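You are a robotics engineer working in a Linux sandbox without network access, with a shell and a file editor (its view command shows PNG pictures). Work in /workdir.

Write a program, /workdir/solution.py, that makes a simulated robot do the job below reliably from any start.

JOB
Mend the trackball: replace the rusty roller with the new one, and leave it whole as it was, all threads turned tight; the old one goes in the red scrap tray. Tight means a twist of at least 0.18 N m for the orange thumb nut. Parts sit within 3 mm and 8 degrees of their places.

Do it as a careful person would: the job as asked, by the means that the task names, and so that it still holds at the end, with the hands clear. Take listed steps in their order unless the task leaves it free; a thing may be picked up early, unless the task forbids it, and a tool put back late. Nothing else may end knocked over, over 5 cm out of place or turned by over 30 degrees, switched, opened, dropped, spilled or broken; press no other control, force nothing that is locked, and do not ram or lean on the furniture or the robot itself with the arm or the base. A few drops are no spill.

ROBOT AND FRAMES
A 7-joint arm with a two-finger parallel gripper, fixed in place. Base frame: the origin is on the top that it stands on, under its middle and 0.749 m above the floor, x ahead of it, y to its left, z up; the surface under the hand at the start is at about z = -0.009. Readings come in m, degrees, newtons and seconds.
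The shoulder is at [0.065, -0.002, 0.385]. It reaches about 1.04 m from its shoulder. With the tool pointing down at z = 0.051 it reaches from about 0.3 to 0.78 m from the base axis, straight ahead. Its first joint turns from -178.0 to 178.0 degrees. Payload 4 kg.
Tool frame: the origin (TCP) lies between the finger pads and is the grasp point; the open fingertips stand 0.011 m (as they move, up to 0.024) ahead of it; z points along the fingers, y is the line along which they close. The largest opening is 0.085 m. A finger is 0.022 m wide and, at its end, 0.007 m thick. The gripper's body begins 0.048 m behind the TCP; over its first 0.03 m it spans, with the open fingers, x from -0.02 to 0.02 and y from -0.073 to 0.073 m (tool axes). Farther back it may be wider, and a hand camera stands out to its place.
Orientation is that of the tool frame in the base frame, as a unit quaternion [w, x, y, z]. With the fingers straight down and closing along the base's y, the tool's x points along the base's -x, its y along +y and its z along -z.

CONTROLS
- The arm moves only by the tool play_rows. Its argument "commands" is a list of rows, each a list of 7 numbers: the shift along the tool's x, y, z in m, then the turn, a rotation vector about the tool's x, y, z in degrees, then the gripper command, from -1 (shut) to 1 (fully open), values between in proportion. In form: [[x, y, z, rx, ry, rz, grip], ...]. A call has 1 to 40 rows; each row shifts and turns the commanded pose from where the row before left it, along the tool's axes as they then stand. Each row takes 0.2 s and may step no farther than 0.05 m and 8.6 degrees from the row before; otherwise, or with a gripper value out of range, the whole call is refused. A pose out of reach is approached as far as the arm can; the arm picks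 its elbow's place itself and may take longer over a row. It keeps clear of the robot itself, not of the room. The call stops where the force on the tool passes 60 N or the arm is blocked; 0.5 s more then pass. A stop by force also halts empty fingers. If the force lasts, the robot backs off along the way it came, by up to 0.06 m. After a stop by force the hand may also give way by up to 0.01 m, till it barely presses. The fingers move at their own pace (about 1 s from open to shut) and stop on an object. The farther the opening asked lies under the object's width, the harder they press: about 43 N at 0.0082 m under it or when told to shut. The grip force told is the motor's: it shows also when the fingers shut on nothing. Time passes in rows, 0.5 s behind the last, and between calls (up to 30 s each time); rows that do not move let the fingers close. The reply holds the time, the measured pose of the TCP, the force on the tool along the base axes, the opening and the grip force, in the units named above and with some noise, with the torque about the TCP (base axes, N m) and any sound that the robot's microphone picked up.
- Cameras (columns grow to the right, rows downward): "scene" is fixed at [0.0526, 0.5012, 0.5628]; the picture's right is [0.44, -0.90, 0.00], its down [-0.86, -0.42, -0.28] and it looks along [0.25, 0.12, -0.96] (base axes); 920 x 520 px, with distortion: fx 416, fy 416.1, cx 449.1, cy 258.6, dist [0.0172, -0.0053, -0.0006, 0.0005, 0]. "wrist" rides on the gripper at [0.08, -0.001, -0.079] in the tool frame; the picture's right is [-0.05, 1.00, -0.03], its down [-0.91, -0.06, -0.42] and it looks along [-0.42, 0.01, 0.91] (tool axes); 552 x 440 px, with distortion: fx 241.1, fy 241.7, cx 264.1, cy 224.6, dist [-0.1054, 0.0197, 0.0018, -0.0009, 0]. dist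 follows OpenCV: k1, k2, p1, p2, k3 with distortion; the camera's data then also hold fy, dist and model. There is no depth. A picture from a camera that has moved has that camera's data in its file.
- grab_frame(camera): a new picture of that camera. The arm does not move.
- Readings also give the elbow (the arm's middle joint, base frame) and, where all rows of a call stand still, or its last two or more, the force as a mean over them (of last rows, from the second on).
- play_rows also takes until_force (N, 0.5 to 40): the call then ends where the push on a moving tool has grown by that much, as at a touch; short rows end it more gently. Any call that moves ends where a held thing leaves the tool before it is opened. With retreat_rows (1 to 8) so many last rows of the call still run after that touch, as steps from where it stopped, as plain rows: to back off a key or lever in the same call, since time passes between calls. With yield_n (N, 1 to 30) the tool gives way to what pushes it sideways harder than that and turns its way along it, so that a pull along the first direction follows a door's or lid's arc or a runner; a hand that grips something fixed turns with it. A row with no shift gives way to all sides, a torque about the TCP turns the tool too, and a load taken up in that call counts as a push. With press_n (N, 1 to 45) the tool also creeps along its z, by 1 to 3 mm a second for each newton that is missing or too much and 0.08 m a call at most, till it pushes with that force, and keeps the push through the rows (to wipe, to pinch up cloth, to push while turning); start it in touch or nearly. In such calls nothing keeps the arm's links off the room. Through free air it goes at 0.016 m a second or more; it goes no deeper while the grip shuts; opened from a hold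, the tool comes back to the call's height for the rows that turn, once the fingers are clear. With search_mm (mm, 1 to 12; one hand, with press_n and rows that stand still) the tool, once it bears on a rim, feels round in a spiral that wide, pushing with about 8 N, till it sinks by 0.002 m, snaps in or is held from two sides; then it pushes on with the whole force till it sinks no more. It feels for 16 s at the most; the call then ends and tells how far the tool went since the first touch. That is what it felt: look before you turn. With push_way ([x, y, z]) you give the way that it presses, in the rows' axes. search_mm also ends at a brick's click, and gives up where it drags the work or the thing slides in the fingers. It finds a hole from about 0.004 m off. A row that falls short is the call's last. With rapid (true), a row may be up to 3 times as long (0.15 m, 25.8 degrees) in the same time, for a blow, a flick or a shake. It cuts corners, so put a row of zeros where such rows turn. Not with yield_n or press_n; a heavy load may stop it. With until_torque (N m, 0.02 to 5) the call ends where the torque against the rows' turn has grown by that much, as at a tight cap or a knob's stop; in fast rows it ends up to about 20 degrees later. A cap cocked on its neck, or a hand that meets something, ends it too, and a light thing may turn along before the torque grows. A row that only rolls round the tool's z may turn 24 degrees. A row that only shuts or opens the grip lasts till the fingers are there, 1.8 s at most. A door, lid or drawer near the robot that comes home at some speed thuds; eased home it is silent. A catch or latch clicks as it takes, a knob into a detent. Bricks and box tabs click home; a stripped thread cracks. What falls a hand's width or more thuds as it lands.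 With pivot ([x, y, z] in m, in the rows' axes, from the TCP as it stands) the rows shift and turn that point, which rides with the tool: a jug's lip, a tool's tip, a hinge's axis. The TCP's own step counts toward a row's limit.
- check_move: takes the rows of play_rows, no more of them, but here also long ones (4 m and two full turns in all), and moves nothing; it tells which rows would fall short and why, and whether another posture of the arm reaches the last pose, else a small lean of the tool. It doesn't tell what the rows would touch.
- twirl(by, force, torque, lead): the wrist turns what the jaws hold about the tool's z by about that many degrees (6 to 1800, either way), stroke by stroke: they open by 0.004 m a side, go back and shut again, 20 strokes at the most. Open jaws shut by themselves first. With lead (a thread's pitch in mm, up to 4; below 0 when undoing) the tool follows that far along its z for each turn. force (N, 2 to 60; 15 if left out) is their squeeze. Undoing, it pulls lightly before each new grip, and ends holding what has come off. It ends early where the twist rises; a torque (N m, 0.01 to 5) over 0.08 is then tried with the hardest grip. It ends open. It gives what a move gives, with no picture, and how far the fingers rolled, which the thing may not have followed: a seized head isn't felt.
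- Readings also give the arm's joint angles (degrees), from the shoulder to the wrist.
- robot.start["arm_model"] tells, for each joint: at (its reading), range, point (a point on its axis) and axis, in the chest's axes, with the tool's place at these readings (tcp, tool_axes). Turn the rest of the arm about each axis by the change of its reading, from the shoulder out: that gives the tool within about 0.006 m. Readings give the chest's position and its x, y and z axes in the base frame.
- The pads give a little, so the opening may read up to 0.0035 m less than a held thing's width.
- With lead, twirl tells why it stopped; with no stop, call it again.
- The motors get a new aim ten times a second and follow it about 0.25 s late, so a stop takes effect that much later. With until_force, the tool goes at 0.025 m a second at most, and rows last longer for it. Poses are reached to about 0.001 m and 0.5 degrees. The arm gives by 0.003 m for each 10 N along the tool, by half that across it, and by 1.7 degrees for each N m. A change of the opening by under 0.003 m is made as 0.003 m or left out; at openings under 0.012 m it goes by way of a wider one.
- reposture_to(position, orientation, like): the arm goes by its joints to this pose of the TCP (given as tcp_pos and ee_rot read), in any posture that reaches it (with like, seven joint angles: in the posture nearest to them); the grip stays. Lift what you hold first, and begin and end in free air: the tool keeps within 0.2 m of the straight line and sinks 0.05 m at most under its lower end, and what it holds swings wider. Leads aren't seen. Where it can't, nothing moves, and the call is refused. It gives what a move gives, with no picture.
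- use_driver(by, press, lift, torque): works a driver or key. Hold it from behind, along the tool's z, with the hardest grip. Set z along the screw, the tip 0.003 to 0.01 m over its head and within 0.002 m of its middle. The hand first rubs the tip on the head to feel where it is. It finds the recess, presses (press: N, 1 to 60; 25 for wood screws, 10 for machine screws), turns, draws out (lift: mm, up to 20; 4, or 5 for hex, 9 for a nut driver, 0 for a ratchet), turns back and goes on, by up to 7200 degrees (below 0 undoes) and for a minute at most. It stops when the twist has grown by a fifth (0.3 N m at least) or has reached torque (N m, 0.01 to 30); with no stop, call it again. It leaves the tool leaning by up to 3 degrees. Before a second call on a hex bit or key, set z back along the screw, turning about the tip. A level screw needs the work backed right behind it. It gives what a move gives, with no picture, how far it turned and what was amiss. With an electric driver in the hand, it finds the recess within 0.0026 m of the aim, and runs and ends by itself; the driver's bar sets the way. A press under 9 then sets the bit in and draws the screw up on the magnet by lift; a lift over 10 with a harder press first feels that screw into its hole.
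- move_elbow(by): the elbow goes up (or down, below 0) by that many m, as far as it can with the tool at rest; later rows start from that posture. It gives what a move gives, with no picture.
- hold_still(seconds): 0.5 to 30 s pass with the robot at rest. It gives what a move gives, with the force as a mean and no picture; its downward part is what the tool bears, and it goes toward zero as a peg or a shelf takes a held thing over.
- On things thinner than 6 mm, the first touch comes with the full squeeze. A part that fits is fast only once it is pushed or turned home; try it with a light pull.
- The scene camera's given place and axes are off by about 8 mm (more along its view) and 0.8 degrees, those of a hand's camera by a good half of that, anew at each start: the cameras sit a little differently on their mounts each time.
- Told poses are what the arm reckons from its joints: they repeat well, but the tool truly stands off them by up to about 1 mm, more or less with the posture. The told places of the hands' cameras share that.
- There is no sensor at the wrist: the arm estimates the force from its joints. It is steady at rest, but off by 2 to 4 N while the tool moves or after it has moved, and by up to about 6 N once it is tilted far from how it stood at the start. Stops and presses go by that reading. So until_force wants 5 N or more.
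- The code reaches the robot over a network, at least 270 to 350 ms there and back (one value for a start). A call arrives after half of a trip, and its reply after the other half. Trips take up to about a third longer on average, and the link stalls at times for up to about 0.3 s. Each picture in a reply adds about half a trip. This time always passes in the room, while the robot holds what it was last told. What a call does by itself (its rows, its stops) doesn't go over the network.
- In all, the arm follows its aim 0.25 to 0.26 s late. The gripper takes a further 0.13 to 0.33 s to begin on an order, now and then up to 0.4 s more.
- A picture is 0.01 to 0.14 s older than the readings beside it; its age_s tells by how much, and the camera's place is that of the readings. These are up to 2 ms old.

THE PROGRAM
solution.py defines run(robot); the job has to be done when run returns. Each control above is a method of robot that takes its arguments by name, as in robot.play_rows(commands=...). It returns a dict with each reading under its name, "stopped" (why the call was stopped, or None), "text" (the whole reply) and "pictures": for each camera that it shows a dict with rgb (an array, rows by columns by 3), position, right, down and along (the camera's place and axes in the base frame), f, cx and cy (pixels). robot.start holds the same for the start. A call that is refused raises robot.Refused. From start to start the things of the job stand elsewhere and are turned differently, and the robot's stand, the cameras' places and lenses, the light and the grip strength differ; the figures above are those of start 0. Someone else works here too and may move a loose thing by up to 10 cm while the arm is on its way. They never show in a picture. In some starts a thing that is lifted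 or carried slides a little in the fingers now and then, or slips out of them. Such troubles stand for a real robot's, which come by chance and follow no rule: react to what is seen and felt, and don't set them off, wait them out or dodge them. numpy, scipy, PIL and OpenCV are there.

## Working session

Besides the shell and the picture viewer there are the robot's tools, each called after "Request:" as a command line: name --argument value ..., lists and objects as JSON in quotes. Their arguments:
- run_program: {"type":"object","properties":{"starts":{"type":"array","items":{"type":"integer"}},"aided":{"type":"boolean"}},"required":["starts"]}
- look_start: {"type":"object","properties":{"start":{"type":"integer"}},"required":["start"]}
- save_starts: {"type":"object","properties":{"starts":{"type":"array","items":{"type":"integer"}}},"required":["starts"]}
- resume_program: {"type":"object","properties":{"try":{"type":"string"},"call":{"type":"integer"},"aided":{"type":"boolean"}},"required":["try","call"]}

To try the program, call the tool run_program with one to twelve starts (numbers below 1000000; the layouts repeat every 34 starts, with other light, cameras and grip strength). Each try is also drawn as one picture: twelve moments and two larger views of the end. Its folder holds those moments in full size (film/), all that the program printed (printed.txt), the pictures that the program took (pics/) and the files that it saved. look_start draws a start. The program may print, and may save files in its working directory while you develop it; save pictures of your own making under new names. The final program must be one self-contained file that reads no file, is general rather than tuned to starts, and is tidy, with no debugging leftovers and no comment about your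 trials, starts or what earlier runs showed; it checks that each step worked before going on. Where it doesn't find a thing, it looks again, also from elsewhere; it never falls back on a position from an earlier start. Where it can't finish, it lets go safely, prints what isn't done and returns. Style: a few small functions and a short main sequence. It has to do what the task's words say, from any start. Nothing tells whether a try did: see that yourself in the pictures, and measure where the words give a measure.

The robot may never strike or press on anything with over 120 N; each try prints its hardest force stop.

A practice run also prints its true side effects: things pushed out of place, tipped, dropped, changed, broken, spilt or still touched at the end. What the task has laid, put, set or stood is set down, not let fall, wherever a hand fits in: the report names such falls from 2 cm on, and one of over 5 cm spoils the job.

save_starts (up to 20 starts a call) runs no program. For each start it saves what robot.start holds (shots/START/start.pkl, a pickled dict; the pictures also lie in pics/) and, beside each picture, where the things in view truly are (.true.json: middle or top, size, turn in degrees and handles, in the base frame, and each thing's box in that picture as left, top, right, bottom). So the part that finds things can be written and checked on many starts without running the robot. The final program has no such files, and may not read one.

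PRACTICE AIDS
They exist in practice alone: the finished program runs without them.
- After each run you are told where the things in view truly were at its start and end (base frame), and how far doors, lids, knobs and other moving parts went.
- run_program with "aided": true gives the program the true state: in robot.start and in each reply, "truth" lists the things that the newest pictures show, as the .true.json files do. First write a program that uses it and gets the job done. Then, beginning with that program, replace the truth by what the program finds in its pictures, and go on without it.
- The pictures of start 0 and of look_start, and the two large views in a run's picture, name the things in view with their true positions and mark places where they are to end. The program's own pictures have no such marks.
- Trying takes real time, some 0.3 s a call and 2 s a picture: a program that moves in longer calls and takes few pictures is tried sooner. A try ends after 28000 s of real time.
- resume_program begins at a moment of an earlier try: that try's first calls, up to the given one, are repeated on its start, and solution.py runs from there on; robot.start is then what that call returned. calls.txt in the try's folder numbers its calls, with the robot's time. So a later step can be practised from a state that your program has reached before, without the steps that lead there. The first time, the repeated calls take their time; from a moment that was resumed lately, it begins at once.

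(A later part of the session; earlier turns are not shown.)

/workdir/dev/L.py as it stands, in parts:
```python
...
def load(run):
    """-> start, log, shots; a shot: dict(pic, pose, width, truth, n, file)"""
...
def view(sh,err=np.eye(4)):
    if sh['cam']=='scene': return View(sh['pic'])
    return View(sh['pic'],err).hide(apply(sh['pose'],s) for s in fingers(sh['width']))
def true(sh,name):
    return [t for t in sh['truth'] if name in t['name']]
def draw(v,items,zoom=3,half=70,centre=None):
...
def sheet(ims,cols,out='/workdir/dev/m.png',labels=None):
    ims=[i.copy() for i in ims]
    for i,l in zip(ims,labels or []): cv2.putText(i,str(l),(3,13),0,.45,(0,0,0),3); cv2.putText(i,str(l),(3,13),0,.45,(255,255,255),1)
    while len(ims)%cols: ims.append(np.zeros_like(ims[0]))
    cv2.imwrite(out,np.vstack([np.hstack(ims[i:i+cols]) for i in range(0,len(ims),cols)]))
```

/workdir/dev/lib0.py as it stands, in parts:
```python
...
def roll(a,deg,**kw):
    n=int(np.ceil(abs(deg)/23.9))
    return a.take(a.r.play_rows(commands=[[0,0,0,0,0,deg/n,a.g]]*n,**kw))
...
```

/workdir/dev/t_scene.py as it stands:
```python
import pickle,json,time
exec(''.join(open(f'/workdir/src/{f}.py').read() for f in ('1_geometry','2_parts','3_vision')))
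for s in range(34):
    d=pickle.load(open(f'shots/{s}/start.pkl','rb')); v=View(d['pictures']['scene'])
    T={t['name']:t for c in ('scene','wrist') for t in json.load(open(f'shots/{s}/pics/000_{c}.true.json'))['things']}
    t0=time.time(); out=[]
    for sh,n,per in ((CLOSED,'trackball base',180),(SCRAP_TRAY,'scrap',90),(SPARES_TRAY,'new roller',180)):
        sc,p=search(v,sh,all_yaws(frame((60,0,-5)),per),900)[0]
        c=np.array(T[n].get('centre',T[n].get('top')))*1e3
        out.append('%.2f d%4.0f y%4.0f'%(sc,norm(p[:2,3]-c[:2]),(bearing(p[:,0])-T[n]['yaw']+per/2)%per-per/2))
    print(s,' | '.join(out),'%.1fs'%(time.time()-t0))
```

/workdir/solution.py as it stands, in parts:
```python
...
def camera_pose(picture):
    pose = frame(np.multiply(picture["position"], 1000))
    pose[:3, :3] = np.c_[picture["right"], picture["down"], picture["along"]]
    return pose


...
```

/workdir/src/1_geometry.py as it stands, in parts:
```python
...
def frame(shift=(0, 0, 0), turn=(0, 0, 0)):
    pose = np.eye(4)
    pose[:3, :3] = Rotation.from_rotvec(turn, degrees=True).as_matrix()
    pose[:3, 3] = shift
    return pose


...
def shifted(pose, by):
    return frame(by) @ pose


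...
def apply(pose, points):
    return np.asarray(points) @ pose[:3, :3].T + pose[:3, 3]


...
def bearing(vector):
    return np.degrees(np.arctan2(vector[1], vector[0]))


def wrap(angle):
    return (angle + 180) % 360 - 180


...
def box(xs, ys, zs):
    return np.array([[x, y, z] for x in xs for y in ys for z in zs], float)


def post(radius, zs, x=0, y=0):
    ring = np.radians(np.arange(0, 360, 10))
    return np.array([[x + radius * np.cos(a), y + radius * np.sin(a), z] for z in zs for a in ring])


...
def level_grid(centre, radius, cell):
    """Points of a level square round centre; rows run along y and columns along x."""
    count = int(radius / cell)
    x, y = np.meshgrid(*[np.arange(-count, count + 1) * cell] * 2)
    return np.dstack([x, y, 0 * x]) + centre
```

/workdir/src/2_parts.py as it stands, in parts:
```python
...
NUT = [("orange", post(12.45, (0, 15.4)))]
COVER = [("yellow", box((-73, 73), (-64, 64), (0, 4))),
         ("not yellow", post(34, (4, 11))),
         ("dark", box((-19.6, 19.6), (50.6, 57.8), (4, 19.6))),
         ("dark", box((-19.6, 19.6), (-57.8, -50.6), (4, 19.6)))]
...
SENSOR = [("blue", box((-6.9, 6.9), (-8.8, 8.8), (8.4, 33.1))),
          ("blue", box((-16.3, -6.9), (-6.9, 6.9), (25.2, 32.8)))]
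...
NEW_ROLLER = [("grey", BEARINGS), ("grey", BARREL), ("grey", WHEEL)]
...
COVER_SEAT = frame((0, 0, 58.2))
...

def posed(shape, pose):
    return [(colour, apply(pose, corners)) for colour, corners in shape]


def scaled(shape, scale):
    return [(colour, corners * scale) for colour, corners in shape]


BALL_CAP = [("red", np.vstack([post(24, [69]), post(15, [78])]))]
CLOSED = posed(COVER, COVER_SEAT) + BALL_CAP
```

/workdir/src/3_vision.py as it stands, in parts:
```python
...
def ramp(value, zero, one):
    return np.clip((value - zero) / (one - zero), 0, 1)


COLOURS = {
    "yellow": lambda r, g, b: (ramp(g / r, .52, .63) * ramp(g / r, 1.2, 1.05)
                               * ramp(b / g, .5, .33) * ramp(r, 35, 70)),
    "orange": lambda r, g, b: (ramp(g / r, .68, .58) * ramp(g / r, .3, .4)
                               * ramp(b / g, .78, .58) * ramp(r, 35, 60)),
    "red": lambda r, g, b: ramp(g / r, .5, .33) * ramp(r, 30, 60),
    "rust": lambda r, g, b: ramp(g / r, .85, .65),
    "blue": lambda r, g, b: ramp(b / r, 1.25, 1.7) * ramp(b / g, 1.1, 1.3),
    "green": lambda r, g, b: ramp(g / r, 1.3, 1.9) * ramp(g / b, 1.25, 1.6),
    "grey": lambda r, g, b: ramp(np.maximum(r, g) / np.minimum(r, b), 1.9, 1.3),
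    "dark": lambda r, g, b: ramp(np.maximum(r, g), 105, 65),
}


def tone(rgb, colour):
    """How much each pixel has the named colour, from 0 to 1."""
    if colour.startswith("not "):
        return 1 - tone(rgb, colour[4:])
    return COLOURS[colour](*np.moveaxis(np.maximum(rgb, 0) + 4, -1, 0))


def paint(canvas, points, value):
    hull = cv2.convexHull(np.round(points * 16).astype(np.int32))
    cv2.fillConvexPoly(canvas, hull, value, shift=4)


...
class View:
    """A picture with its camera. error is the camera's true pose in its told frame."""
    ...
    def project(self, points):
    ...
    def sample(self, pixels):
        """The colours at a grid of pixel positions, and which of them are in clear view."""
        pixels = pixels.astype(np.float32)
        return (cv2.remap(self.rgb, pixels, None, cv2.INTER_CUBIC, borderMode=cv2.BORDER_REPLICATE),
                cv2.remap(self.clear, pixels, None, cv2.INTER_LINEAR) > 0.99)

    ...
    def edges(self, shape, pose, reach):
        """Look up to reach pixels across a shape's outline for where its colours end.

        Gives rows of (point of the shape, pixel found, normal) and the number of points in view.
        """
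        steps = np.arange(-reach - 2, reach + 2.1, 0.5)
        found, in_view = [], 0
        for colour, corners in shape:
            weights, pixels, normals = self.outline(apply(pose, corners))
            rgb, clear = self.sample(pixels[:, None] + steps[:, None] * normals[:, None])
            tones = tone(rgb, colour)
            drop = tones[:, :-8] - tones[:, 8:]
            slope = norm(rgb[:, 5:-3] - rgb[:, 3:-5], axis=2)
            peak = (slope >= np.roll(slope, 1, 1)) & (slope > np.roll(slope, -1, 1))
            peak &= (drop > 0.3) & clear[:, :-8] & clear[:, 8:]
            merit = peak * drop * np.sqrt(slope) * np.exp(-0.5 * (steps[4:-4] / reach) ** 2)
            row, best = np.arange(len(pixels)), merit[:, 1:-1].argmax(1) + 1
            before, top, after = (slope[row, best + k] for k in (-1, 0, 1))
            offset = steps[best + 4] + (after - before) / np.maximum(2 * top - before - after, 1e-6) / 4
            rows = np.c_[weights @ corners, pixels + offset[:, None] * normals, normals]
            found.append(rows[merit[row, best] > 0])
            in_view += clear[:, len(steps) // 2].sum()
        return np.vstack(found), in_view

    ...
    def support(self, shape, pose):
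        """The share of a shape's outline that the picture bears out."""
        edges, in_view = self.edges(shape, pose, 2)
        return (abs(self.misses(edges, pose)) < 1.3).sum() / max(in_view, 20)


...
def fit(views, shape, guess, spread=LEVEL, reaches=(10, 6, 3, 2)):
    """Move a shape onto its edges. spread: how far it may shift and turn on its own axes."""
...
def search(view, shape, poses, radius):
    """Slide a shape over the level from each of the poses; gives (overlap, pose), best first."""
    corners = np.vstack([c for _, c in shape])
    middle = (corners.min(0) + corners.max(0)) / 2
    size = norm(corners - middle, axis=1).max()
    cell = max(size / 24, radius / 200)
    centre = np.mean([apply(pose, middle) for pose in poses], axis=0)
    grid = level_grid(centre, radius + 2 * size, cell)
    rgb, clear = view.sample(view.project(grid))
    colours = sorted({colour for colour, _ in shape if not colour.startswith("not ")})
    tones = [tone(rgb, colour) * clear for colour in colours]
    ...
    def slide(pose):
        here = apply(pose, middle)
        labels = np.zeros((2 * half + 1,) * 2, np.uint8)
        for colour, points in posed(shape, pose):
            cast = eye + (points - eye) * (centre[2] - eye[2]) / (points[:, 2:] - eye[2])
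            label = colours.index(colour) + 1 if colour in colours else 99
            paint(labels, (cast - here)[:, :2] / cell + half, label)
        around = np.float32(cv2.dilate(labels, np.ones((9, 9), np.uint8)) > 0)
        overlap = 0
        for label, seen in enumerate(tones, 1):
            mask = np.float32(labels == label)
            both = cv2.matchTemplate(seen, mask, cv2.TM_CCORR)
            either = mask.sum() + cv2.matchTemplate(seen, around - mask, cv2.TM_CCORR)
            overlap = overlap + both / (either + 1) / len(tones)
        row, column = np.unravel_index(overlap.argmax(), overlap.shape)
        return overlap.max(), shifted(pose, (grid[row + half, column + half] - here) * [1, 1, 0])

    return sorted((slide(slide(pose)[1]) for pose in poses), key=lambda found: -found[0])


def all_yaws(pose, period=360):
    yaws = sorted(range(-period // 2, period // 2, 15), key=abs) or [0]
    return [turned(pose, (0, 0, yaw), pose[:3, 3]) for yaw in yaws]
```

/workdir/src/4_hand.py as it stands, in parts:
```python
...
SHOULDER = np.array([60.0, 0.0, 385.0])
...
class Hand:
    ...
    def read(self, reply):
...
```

View /workdir/dev/m.png

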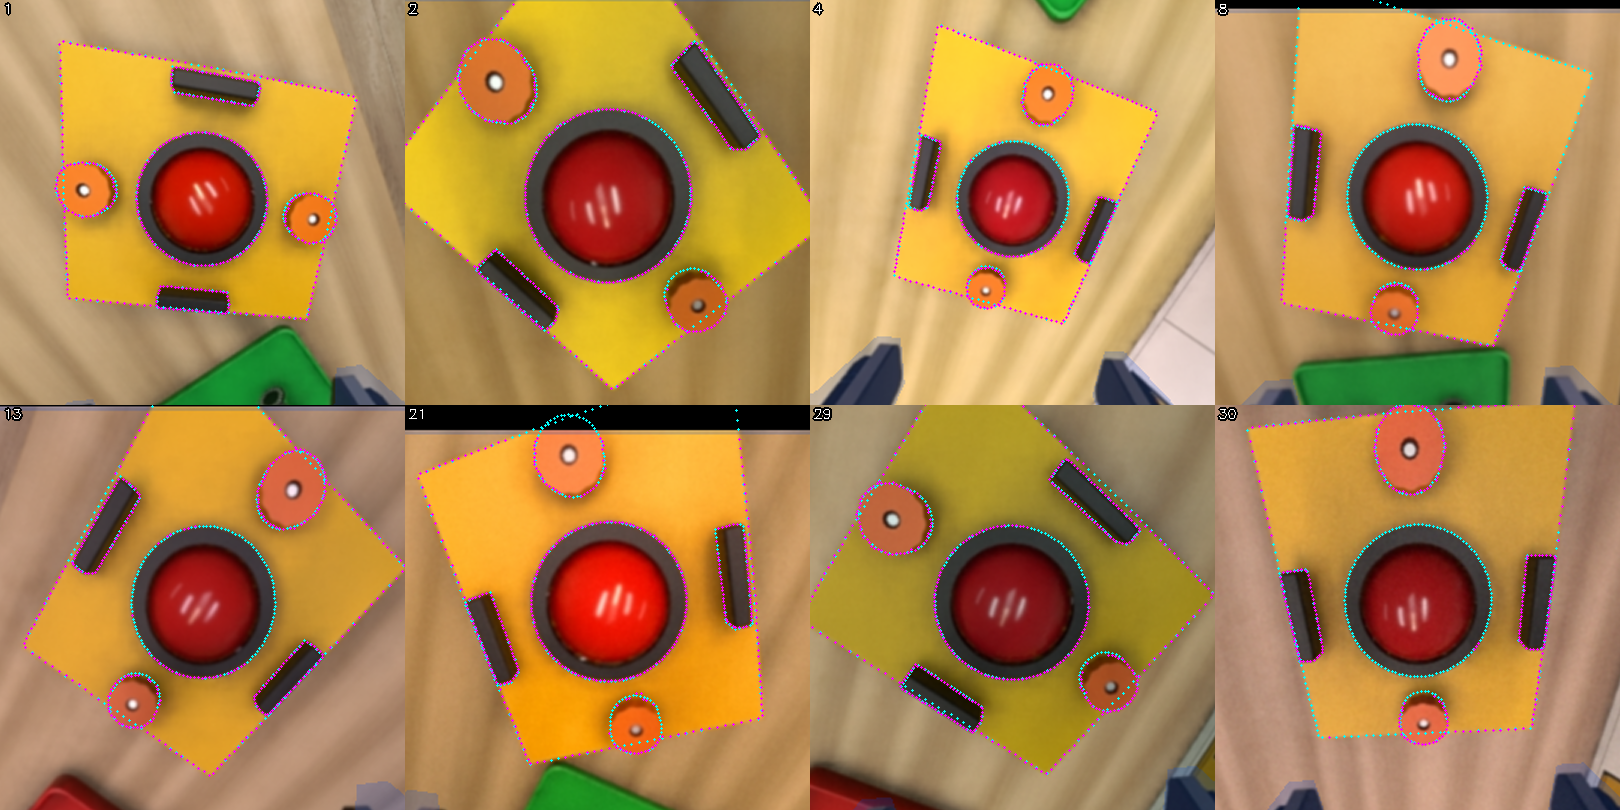

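```bash
cd /workdir && python3 - <<'E'
p='/workdir/src/3_vision.py'; s=open(p).read()
a=s.index('COLOURS = {'); b=s.index('def paint(')
s=s[:a]+'''COLOURS = {
    "yellow": lambda r, g, b: ramp(b / g, .8, .25) * ramp(g / r, .48, .6) * ramp(g / r, 1.25, 1.05),
    "orange": lambda r, g, b: ramp(g / r, .8, .5) * ramp(g / r, .22, .34) * ramp(b / g, 1.05, .8),
    "red": lambda r, g, b: ramp(g / r, .65, .28),
    "rust": lambda r, g, b: ramp(g / r, .95, .5),
    "blue": lambda r, g, b: ramp(b / r, 1.05, 1.8) * ramp(b / g, 1, 1.25),
    "green": lambda r, g, b: ramp(g / r, 1.1, 1.9) * ramp(g / b, 1.15, 1.5),
    "grey": lambda r, g, b: ramp(np.maximum(r, g) / np.minimum(r, b), 2, 1.1),
    "dark": lambda r, g, b: ramp(np.maximum(r, g), 150, 40),
}


def tone(rgb, colour):
    """How much each pixel has the named colour, from 0 to 1."""
    if colour.startswith("not "):
        return 1 - tone(rgb, colour[4:])
    return COLOURS[colour](*np.moveaxis(np.maximum(rgb, 0) + 8, -1, 0))


'''+s[b:]
s=s.replace('(drop > 0.3)','(drop > 0.15)')
a=s.index('        around = np.float32'); b=s.index('    return sorted((slide')
s=s[:a]+'''        around = cv2.dilate(labels, np.ones((9, 9), np.uint8)) > 0
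        contrast = 1
        for label, seen in enumerate(tones, 1):
            inside, outside = labels == label, around & (labels != label)
            kernel = inside / max(inside.sum(), 1) - outside / max(outside.sum(), 1)
            contrast *= cv2.matchTemplate(seen, np.float32(kernel), cv2.TM_CCORR).clip(0)
        row, column = np.unravel_index(contrast.argmax(), contrast.shape)
        shift = (grid[row + half, column + half] - here) * [1, 1, 0]
        return contrast.max() ** (1 / len(tones)), shifted(pose, shift)

'''+s[b:]
s=s.replace('gives (overlap, pose)','gives (contrast, pose)')
open(p,'w').write(s)
p='/workdir/src/2_parts.py'; s=open(p).read()
s=s.replace('("not yellow", post','("dark", post')
open(p,'w').write(s)
E
OMP_NUM_THREADS=1 python3 dev/t_scene.py | paste - - | cut -c1-150
cat > dev/t_free.py <<'E'
exec(open('/workdir/dev/L.py').read())
res=pickle.load(open('/workdir/dev/cal16.pkl','rb')); ims=[]
for s,(B,sc,err) in res.items():
    st,log,sh=load(f'016_start{s}')
    err=frame(err[:3,3])
    grid=level_grid(B[:3,3],400,4); ring=norm(grid-B[:3,3],axis=2); ring=(ring>120)&(ring<160)
    for v in [view(sh[0],err),view(sh[4],err),View(st['pictures']['scene'])]:
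        rgb,cl=v.sample(v.project(grid)); L=np.log(rgb.clip(0)+8)
        ch=np.dstack([L[...,0]-L[...,1],L[...,1]-L[...,2],L[...,1]])
        ref=np.median(ch[ring&cl],0)
        d=norm((ch-ref)/[.09,.2,.6],axis=2)
        e=norm(cv2.morphologyEx(ch,cv2.MORPH_GRADIENT,np.ones((3,3)))/[.06,.1,.25],axis=2)
        im=rgb[:,:,::-1].clip(0,255).astype(np.uint8).copy(); im[d>1]=im[d>1]*.6+[90,0,0]; im[e>1]=[0,0,255]; im[~cl]=0
        ims.append(cv2.resize(im,None,fx=1.35,fy=1.35))
sheet(ims,6,labels=[s for s in res for _ in range(3)])
E
python3 dev/t_free.py
```

```text
0 0.60 d   9 y   0 | 0.75 d  17 y   3 | 0.89 d  51 y   1 0.2s	1 0.57 d  27 y   6 | 0.69 d  14 y   6 | 0.83 d  66 y  -7 0.2s
2 0.50 d  12 y   2 | 0.93 d  26 y   0 | 0.79 d  37 y   3 0.2s	3 0.46 d   4 y  -2 | 0.57 d   6 y   2 | 0.79 d  37 y   8 0.2s
4 0.56 d   7 y   2 | 0.79 d  11 y   6 | 0.93 d  43 y  -3 0.2s	5 0.58 d   7 y  -7 | 0.84 d   9 y   1 | 0.84 d  48 y  -3 0.2s
6 0.52 d   2 y   3 | 0.75 d   8 y   1 | 0.77 d  41 y  -2 0.2s	7 0.50 d   2 y  -3 | 0.50 d   8 y   6 | 0.69 d  43 y   6 0.2s
8 0.61 d   1 y  -1 | 0.86 d   7 y  -1 | 0.58 d  11 y -79 0.2s	9 0.62 d  20 y   0 | 0.79 d  24 y  -3 | 0.81 d  22 y   9 0.2s
10 0.52 d  22 y  -8 | 0.43 d  19 y  -2 | 0.88 d  33 y   4 0.2s	11 0.51 d  12 y  -2 | 0.79 d  22 y  -9 | 0.85 d  48 y   5 0.2s
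12 0.45 d   9 y   2 | 0.89 d  13 y   0 | 0.80 d  39 y   3 0.2s	13 0.60 d  12 y   1 | 0.72 d  13 y   6 | 0.20 d 119 y   1 0.2s
14 0.60 d  15 y   6 | 0.85 d  19 y   2 | 0.89 d  60 y   1 0.2s	15 0.48 d   3 y  -8 | 0.90 d  12 y  -3 | 0.79 d  53 y   1 0.2s
16 0.53 d   8 y  -6 | 0.65 d   6 y  -6 | 0.48 d  15 y -60 0.2s	17 0.38 d   6 y   6 | 0.77 d  11 y  -5 | 0.77 d  42 y  11 0.2s
18 0.53 d  14 y  -3 | 0.84 d  17 y  -4 | 0.57 d  34 y   0 0.2s	19 0.56 d   5 y   6 | 0.77 d   1 y   4 | 0.43 d  22 y  80 0.2s
20 0.50 d  10 y   9 | 0.74 d  12 y  -1 | 0.83 d  45 y   5 0.2s	21 0.51 d  15 y  -4 | 0.81 d  19 y   8 | 0.84 d  44 y   7 0.2s
22 0.48 d   5 y   7 | 0.83 d   5 y   4 | 0.76 d  45 y   3 0.2s	23 0.59 d  13 y  -6 | 0.72 d   4 y   2 | 0.91 d  29 y  -1 0.2s
24 0.56 d   5 y   6 | 0.70 d  10 y  -4 | 0.83 d  38 y   4 0.2s	25 0.50 d   5 y  -7 | 0.78 d  10 y  -2 | 0.85 d  44 y  -1 0.2s
26 0.58 d   4 y   1 | 0.71 d   3 y   6 | 0.83 d  43 y  -7 0.2s	27 0.45 d  16 y   2 | 0.62 d  23 y  13 | 0.81 d  24 y  -5 0.2s
28 0.56 d   8 y   6 | 0.40 d  12 y   6 | 0.81 d  37 y  -6 0.2s	29 0.60 d  10 y   7 | 0.91 d  10 y  -2 | 0.85 d  37 y  -4 0.2s
30 0.55 d   5 y   3 | 0.82 d   6 y  -4 | 0.68 d  40 y  -4 0.2s	31 0.67 d   5 y  -5 | 0.80 d   3 y  -7 | 0.92 d  47 y   1 0.2s
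32 0.47 d   8 y   3 | 0.81 d  11 y   3 | 0.86 d  52 y   2 0.2s	33 0.61 d   6 y  -4 | 0.73 d   3 y   2 | 0.79 d  38 y  -1 0.2s
```

View /workdir/dev/m.png

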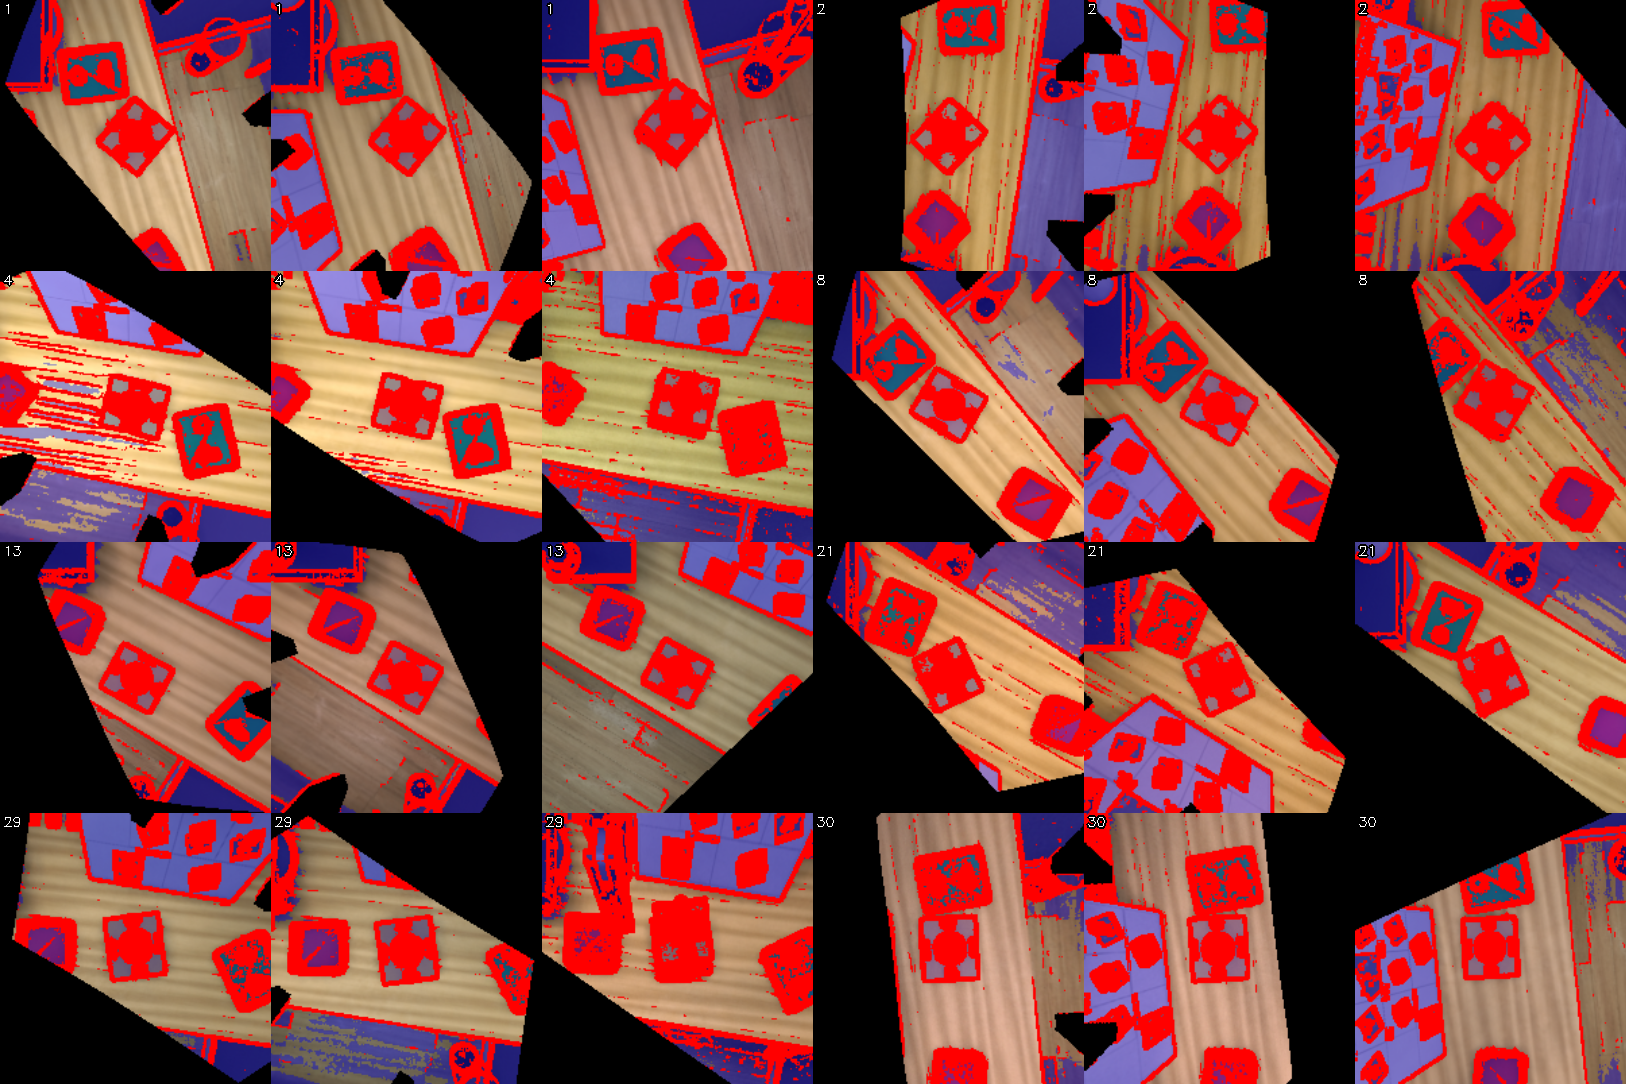

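```bash
cd /workdir && sed -n '/^def run/,$p' runs/010_start0/solution.py | cut -c1-260; python3 - <<'E'
exec(open('/workdir/dev/L.py').read())
out=[]
for s in range(34):
    d=pickle.load(open(f'/workdir/shots/{s}/start.pkl','rb'))
    P=frame(np.multiply(d['tcp_pos'],1e3)); P[:3,:3]=Rotation.from_quat(np.roll(d['ee_rot'],-1)).as_matrix()
    C=inv(P)@camera_pose(d['pictures']['wrist']); out.append([*C[:3,3],np.degrees(np.arcsin(-C[0,2])),d['pictures']['wrist']['f'],*d['pictures']['wrist']['rgb'].shape[:2]])
out=np.array(out); print(out.min(0),out.max(0),out.mean(0))
E
```

```text
def run(robot):
    a=A(robot) if 'tcp_pos' in robot.start else None
    c=np.array([.123,.592,0]); ex=np.array([np.cos(np.radians(120)),np.sin(np.radians(120)),0]); ey=np.cross([0,0,1],ex); Z=np.array([0,0,1.])
    a.go(c+Z*.12,down(-15)); a.grip(.075)
    a.go(c+Z*.058,down(-15),until_force=8); a.show('dn'); a.snap('b0')
    a.grip(.05,2); a.show('grip'); a.snap('b1')
    a.go(c+Z*.13); a.snap('b2'); tr(a,'red ball')
    a.go([.077,.401,.13],down(0))
    a.go([.077,.401,.04]); a.go([.077,.401,.02],step=.002,until_force=6); a.show('set'); 
    a.grip(.075); a.snap('b3'); tr(a,'red ball'); a.go(a.p+Z*.1); a.grip(.085)
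    for i,y in enumerate((-60,30,120,200)):
        a.go(c+Z*.1,down(y)); a.snap(f'in{i}')
    tr(a,'red ball')
    s=np.array([.130,.641,0])
    a.go(c+Z*.1,down(100))
    a.grip(.035)
    a.go(s-ex*.02-ey*.005+Z*.1,down(30)@rv([0,-25,0])); a.go(s-ex*.02-ey*.0+Z*.075); a.show('side'); a.snap('side')
    a.go(s+Z*.1,down(120)); a.go(s+ex*.003+Z*.08); a.snap('s0')
    a.go(s+ex*.003+Z*.058,until_force=8); a.show('dn'); a.snap('s1')
    a.grip(0,2); a.show('grip'); a.snap('s2')
    a.go(a.p+Z*.01,until_force=25,hold=2); a.show('lift'); a.snap('s3'); tr(a,'sensor','base')
    a.go(a.p+Z*.03,until_force=25,hold=2); a.show('lift'); a.snap('s4'); tr(a,'sensor','base')
    a.go(a.p+Z*.04)
    a.go([.25,.55,.14],down(90)); a.go([.25,.55,.04]); a.go([.25,.55,.02],step=.002,until_force=6); a.show('set')
    a.grip(.035); a.go(a.p+Z*.04); a.snap('s5'); tr(a,'sensor')
    a.go([.25,.55,.06],down(0)@rv([0,-25,0])); a.snap('s6')
    a.go([.25,.55,.12],down(30))
    a.go(s-ex*.02-ey*.005+Z*.1,down(30)@rv([0,-25,0])); a.go(s-ex*.02-ey*.0+Z*.07); a.snap('side2')
    r=np.array([.148,.612,0])
    a.go(r+Z*.1,down(120)); a.go(r+Z*.07); a.snap('r0')
    a.grip(.03)
    a.go(r-ex*.004+Z*.042,until_force=8); a.show('dn'); a.snap('r1')
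    a.grip(0,2); a.show('grip'); a.snap('r2')
    a.go(a.p+Z*.03,until_force=25,hold=2); a.show('lift'); a.snap('r3'); tr(a,'rusty','base')
    a.go(a.p+Z*.05); a.go([.125,.77,.12]); a.go([.125,.77,.035]); a.go([.125,.77,.01],step=.002,until_force=6); a.show('set'); a.grip(.035)
    a.go(a.p+Z*.1); 
    a.go(r+Z*.1,down(120)); a.go(r+Z*.06); a.snap('e0'); tr(a,'rusty','red ball')
    a.go(r+Z*.1); a.go(r+Z*.1,down(30)); a.go(r+Z*.06); a.snap('e1')
    a.go(r+Z*.1); a.go(r+Z*.1,down(-60)); a.go(r+Z*.06); a.snap('e2')
[ 75.15  -5.7  -80.7   21.48 185.5  440.   552.  ] [ 85.5   6.6 -72.1  30.5 264.6 440.  552. ] [ 80.4    0.48 -77.61  25.17 223.64 440.   552.  ]
```

```bash
cd /workdir && cat > dev/t_new.py <<'E'
exec(open('/workdir/dev/L.py').read())
res=pickle.load(open('/workdir/dev/cal16.pkl','rb')); ims=[]
SH=[("not green",c) for _,c in NEW_ROLLER]
for s,(B,sc,err) in res.items():
    st,log,sh=load(f'016_start{s}')
    if s in (1,13,21): err=frame(err[:3,3])
    for k in (5,6):
        v=view(sh[k],err); t=true(st,'new roller')[0]; c=np.multiply(t['centre'],1e3)
        for shape in (scaled(NEW_ROLLER,sc),):
            g=frame((c[0]+20,c[1]-20,B[2,3]+20*sc))
            f=search(v,shape,all_yaws(g),80)
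            p=fit([v],shape,f[0][1]); q=fit([v],shape,p@frame((7.7,0,0),(0,0,180)))
            print(s,k,'%.2f'%f[0][0],apply(p,(3.85*sc,0,0))-c,'%.1f'%wrap(bearing(p[:,0])-t['yaw']),'sup %.2f flipped %.2f'%(v.support(shape,p),v.support(shape,q)),t['foot_top_z'],'%.1f'%B[2,3])
            ims.append(draw(v,[(shape,p)],4,50))
sheet(ims,4)
E
python3 dev/t_new.py
```

```text
1 5 0.20 [ 21.4  -88.81  -0.34] -3.8 sup 0.08 flipped 0.07 [0.001, 0.027] -6.2
1 6 0.20 [  35.69 -102.93   -0.34] 52.1 sup 0.02 flipped 0.11 [0.001, 0.027] -6.2
2 5 0.66 [ 0.77 -0.05 -0.25] 1.5 sup 0.59 flipped 0.50 [0.006, 0.031] -0.8
2 6 0.64 [ 1.   -0.06 -0.25] 1.8 sup 0.52 flipped 0.41 [0.006, 0.031] -0.8
4 5 0.67 [-0.49  0.98 -0.08] 0.3 sup 0.55 flipped 0.48 [0.0, 0.026] -7.4
4 6 0.69 [-0.58  0.95 -0.08] 2.0 sup 0.59 flipped 0.47 [0.0, 0.026] -7.4
8 5 0.69 [-0.65 -1.08  0.13] -0.5 sup 0.71 flipped 0.53 [0.002, 0.027] -6.0
8 6 0.69 [-0.35 -0.52  0.13] -0.6 sup 0.64 flipped 0.39 [0.002, 0.027] -6.0
13 5 0.27 [ -3.71 -20.3   -0.54] 83.9 sup 0.18 flipped 0.18 [0.001, 0.026] -7.1
13 6 0.23 [-19.88 -91.96  -0.54] 89.9 sup 0.15 flipped 0.16 [0.001, 0.026] -7.1
21 5 0.45 [-1.94  2.2  -0.  ] -4.1 sup 0.42 flipped 0.37 [-0.002, 0.023] -8.5
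21 6 0.44 [-2.17  1.   -0.  ] 2.0 sup 0.52 flipped 0.37 [-0.002, 0.023] -8.5
29 5 0.63 [ 0.3  -0.13 -0.05] -0.7 sup 0.69 flipped 0.49 [-0.002, 0.025] -10.1
29 6 0.66 [-0.24  0.07 -0.05] 0.2 sup 0.73 flipped 0.55 [-0.002, 0.025] -10.1
30 5 0.58 [-0.36 -0.65 -0.42] 0.2 sup 0.79 flipped 0.56 [0.005, 0.032] -2.6
30 6 0.56 [ 0.48 -0.63 -0.42] -2.2 sup 0.61 flipped 0.47 [0.005, 0.032] -2.6
```

View /workdir/dev/m.png

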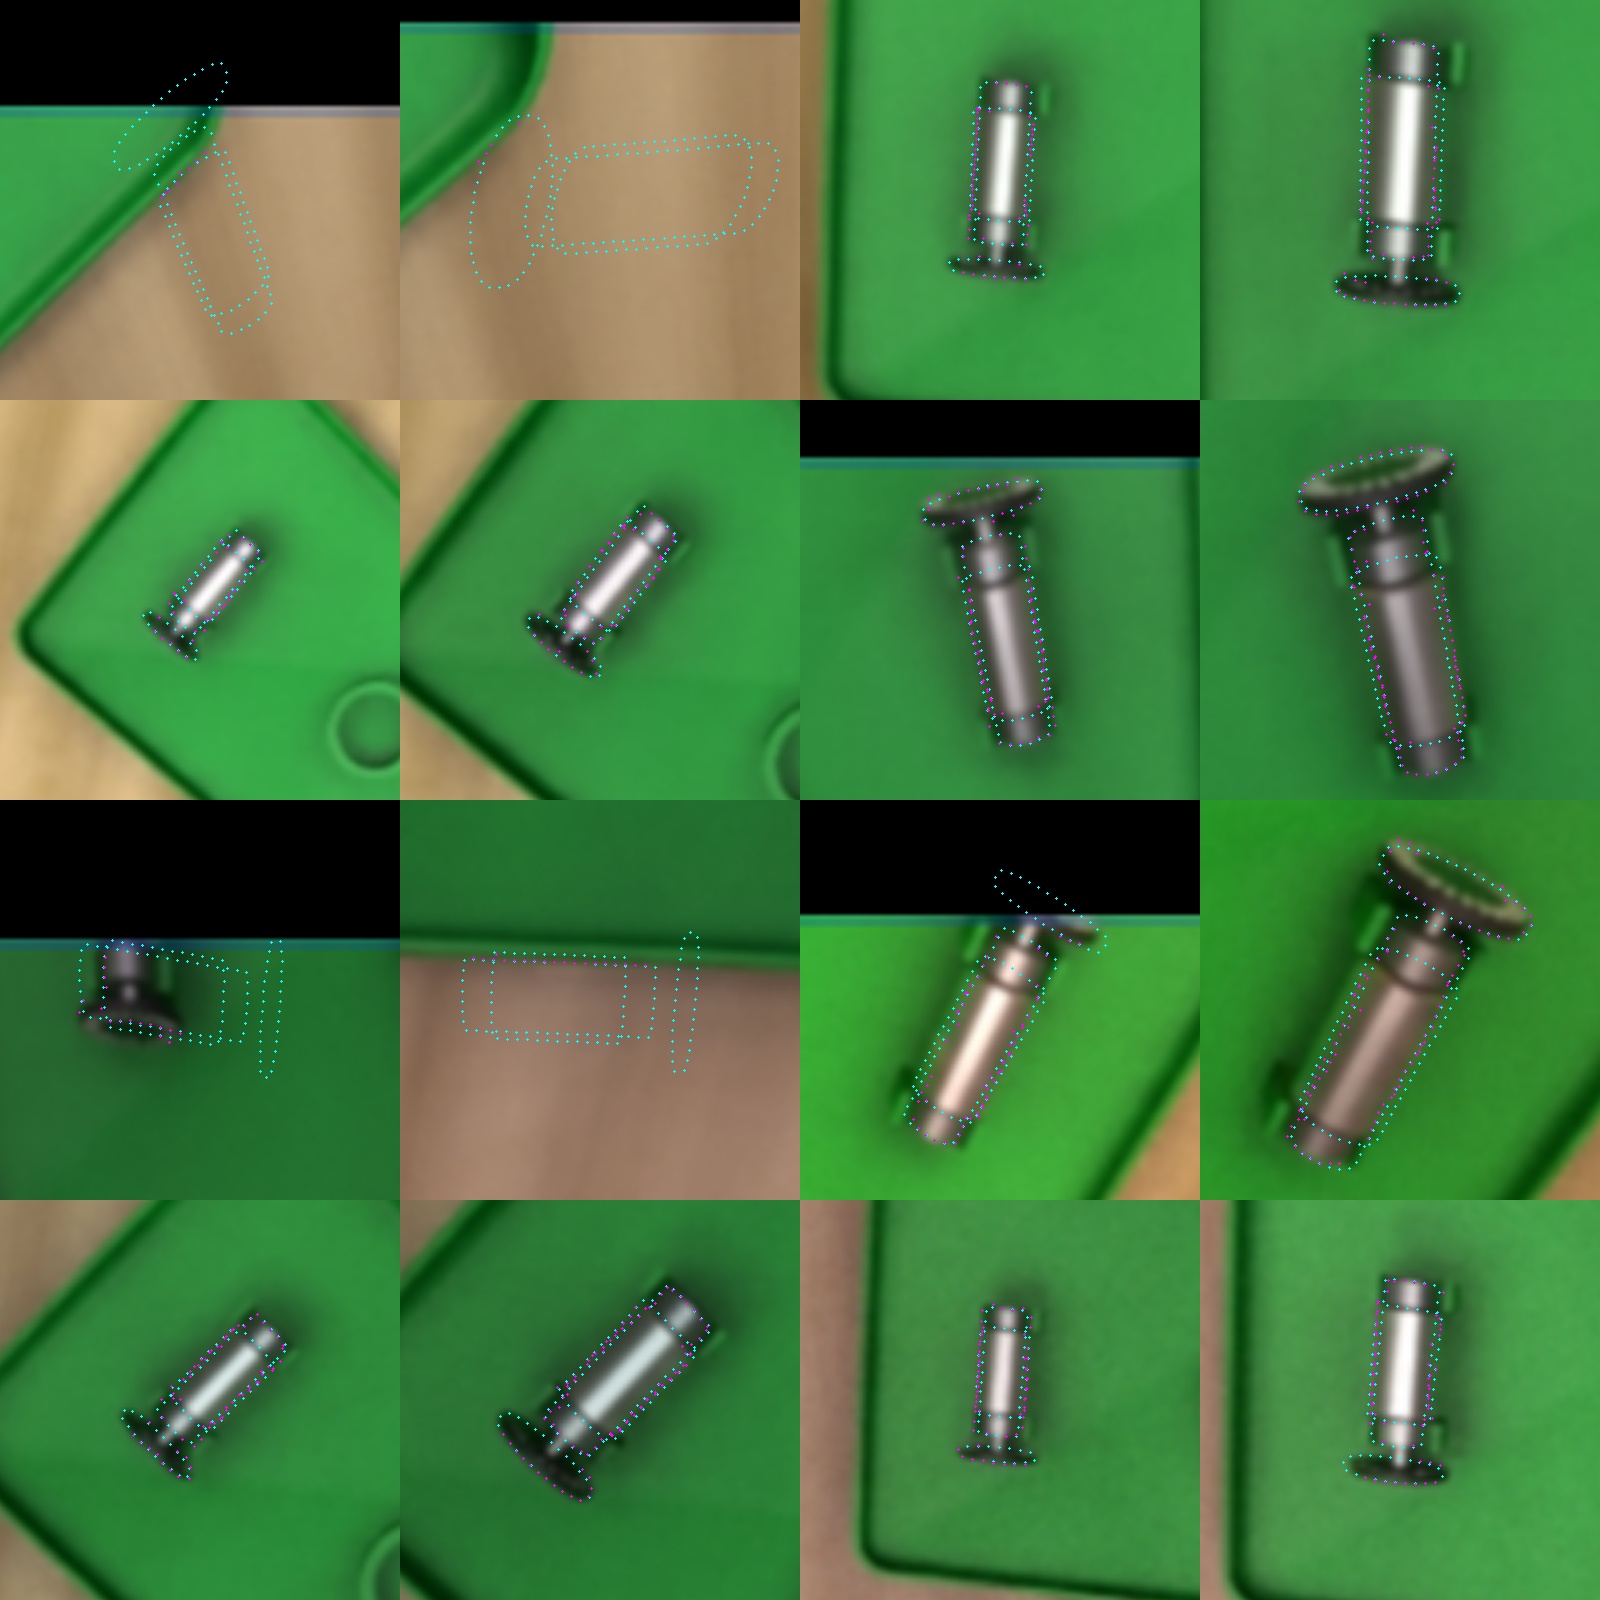

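```bash
cd /workdir && cat > dev/t_plate.py <<'E'
exec(open('/workdir/dev/L.py').read())
res=pickle.load(open('/workdir/dev/cal16.pkl','rb')); ims=[]
X,Y,Z=eval(sys.argv[1])
def wire(v):
    im=np.clip(v.rgb[:,:,::-1]*2,0,255).astype(np.uint8).copy(); c=box(X,Y,Z)
    for a in c:
        for b in c:
            if (a!=b).sum()==1:
                P=np.linspace(a,b,40); P=P[apply(inv(v.pose),P)[:,2]>20]
                for p in v.project(P): cv2.circle(im,(int(p[0]),int(p[1])),1,(0,0,255),-1)
    return cv2.resize(im,(552,440))
for s,k in ((2,7),(2,0),(8,5),(8,6),(8,4),(30,7),(4,7)):
    st,log,sh=load(f'016_start{s}'); ims.append(wire(view(sh[k],res[s][2])))
for s in (3,16): ims.append(wire(View(pickle.load(open(f'/workdir/shots/{s}/start.pkl','rb'))['pictures']['scene'])))
sheet(ims,3)
E
python3 dev/t_plate.py "(-125,125),(-170,170),(70,100)"
```

```text
(no output)
```

View /workdir/dev/m.png

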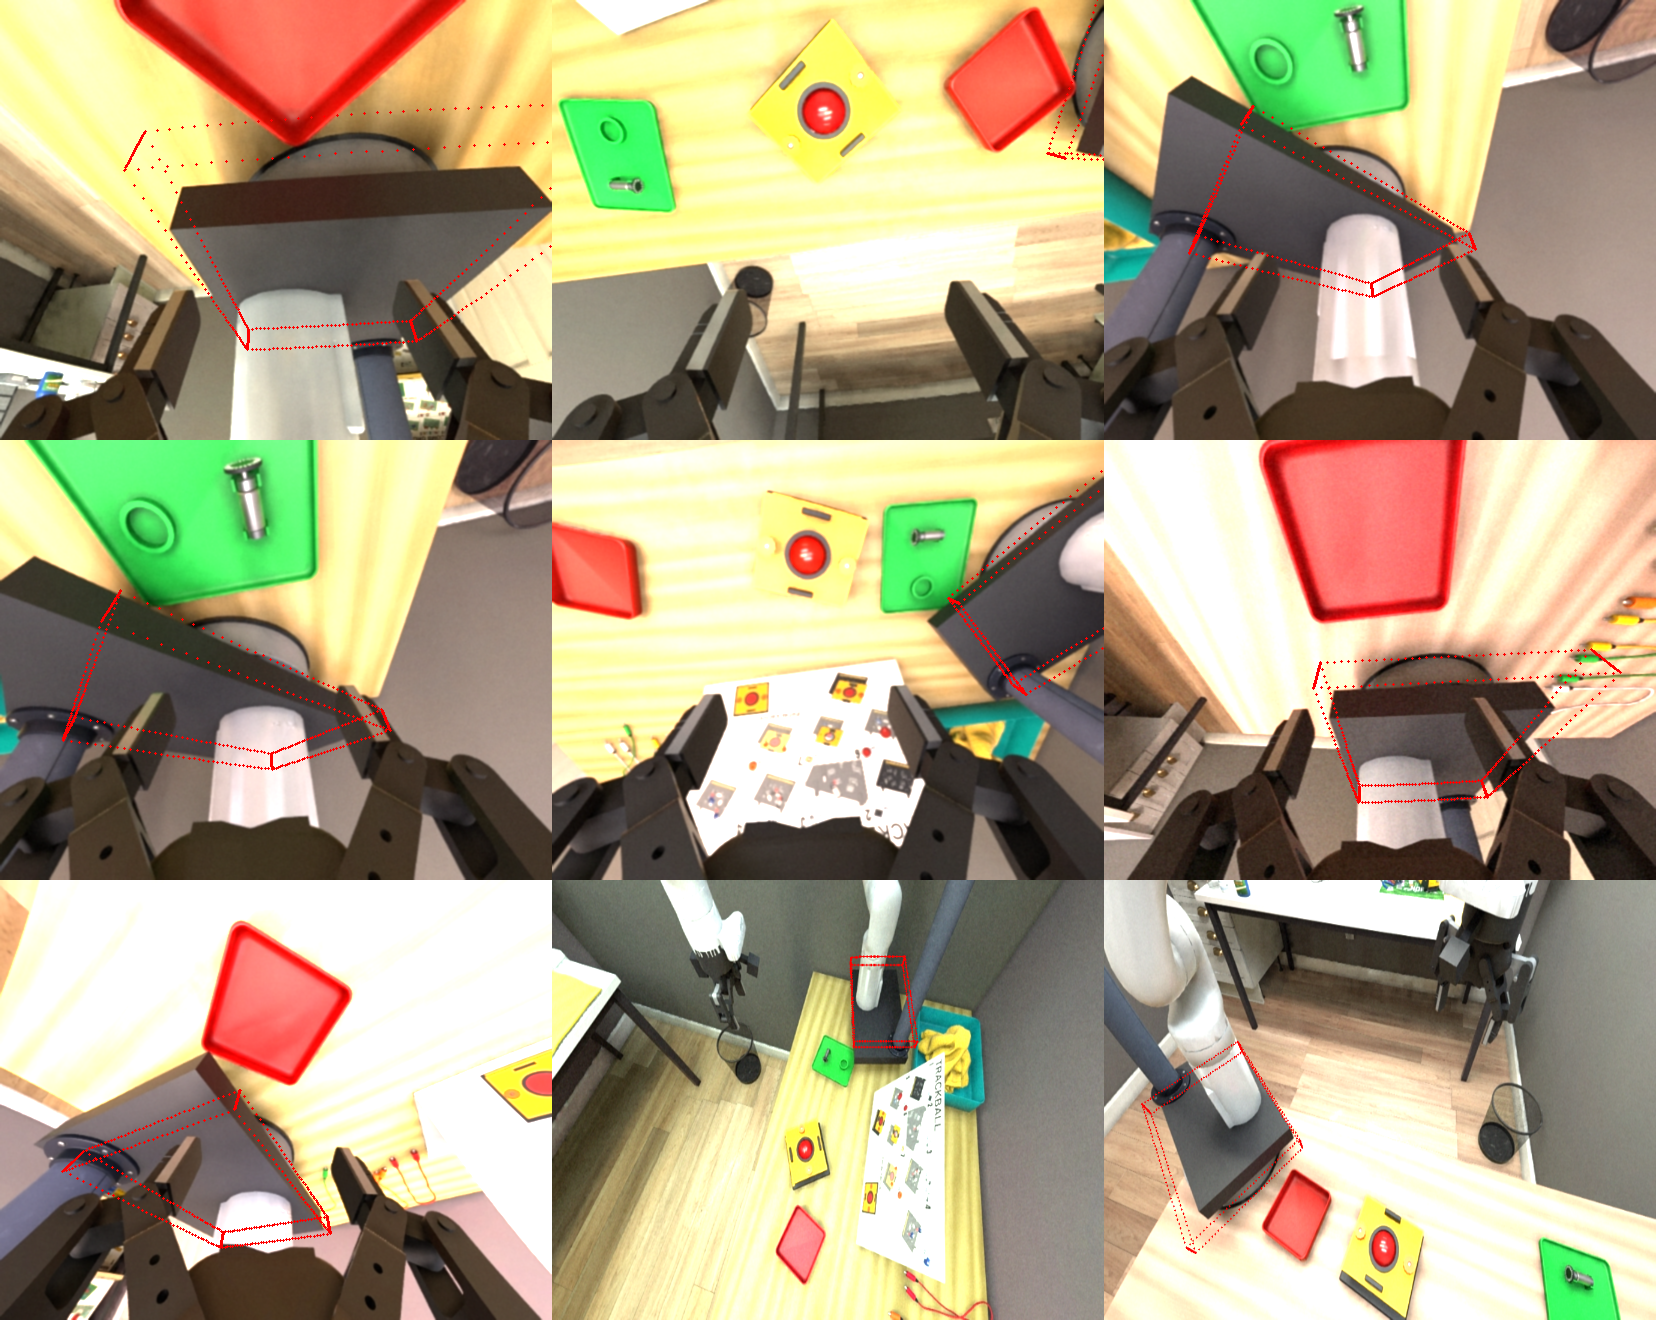

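```bash
cd /workdir && python3 - <<'E'
p='/workdir/src/2_parts.py'; s=open(p).read()
a=s.index('def posed')
s=s[:a]+'''def posed(shape, pose):
    return [(colour, apply(pose, corners)) for colour, corners in shape]


def scaled(shape, scale):
    return [(colour, corners * scale) for colour, corners in shape]


def corners_of(shape):
    return np.vstack([corners for _, corners in shape])


CLOSED = posed(COVER, COVER_SEAT) + [("red", np.r_[post(24, [69]), post(15, [78])])]
STUD_END = [("not yellow", post(3, (10, 12.8)))]
POSTS = ([("dark", post(6, (14, 58.2), x, y)) for x in (-64, 64) for y in (-54, 54)]
         + [("dark", post(4, (14, 75), x)) for x in (-58, 58)])
STAND = [("dark", box((-120, 122), (-120, 238), (0, 102))), ("grey", post(55, (0, 450), 60))]


'''
open(p,'w').write(s)
p='/workdir/src/3_vision.py'; s=open(p).read()
s=s.replace("corners = np.vstack([c for _, c in shape])","corners = corners_of(shape)")
s+='''class Chart:
    """A top view of the table round the trackball that tells where there is room."""
    CELL = 4

    def __init__(self, views, footprint):
        self.centre = footprint.mean(0)
        self.grid = level_grid(self.centre, 440, self.CELL)
        self.distance = norm(self.grid - self.centre, axis=2)
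        bare, trays, paper = np.zeros((3, *self.distance.shape), bool)
        for view in views:
            rgb, clear = view.sample(view.project(self.grid))
            shades = np.log(np.maximum(rgb, 0) + 8)
            wood = np.median(shades[clear & (abs(self.distance - 140) < 20)], axis=0)
            r, g, b = np.moveaxis(shades - wood, -1, 0)
            bare |= clear & (norm([(r - g) / 0.1, (g - b) / 0.22, g / 0.6], axis=0) < 1)
            trays |= clear & (tone(rgb, "red") + tone(rgb, "green") > 0.6)
            paper |= clear & (b - r > 0.15) & (g > -0.1)
        self.leaflet = self.grid[self.largest(self.solid(paper & ~bare, 11))]
        row = np.r_[footprint, self.grid[self.solid(trays, 9)]]
        # The floor may look like the table, so only what lies between the things counts as table.
        self.bare = self.solid(bare, 5) & self.cover(np.r_[row, self.leaflet])
        self.off_row = self.depth(~self.cover(row))

    @staticmethod
    def solid(mask, size):
        return cv2.medianBlur(np.uint8(mask), size) > 0

    @staticmethod
    def largest(mask):
        labels = cv2.connectedComponents(np.uint8(mask))[1]
        return mask & (labels == np.bincount(labels[mask], minlength=1).argmax())

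    def depth(self, mask):
        return cv2.distanceTransform(np.uint8(mask), cv2.DIST_L2, 5) * self.CELL

    def cover(self, points):
        mask = np.zeros(self.distance.shape, np.uint8)
        paint(mask, (points - self.grid[0, 0])[:, :2] / self.CELL, 1)
        return mask > 0

    def spot_for(self, shape, taken):
        """A pose for a shape on bare table, in easy reach and clear of the footprints taken."""
        free = self.bare & ~np.any([self.cover(points) for points in taken], axis=0)
        room = self.depth(free) - self.depth(~free)
        reach = norm((self.grid - SHOULDER)[..., :2], axis=2)
        toll = 0.3 * np.maximum(abs(reach - 500) - 140, 0) + 0.01 * self.distance + 0.1 * self.off_row
        spots = []
        for pose in all_yaws(frame(self.centre), 180):
            outline = self.cover(apply(pose, corners_of(shape)))[80:-80, 80:-80]
            merit = np.minimum(cv2.erode(room, np.uint8(outline)), 45) - toll
            best = np.unravel_index(merit.argmax(), merit.shape)
            spots.append((merit[best], shifted(pose, self.grid[best] - self.centre)))
        return max(spots, key=lambda spot: spot[0])


'''
open(p,'w').write(s)
E
cat > dev/t_free.py <<'E'
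exec(open('/workdir/dev/L.py').read())
res=pickle.load(open('/workdir/dev/cal16.pkl','rb')); ims=[];lab=[]
for s,(B,sc,err) in res.items():
    st,log,sh=load(f'016_start{s}')
    if s in (1,13,21): err=frame(err[:3,3])
    vs=[view(sh[0],err),view(sh[4],err)]
    fp=apply(B,box((-80,80),(-74,74),[0])*sc)
    c=Chart(vs,fp); taken=[fp]; ms=[]
    im=np.zeros((*c.bare.shape,3))
    for v in vs:
        rgb,cl=v.sample(v.project(c.grid)); im[cl]=rgb[cl][:,::-1]
    im[~c.bare]*=.5; im[c.cover(c.leaflet)]+=[60,0,0]
    for shape in (COVER,SENSOR,NUT,NUT):
        m,p=c.spot_for(scaled(shape,sc),taken); taken.append(apply(p,corners_of(shape)*sc)); im[c.cover(taken[-1])]=[255,255,0]; ms.append(round(m))
    ims.append(cv2.resize(im.clip(0,255).astype(np.uint8),None,fx=1.8,fy=1.8)); lab.append(f'{s} {ms}')
sheet(ims,4,labels=lab)
E
python3 dev/t_free.py
```

```text
(no output)
```

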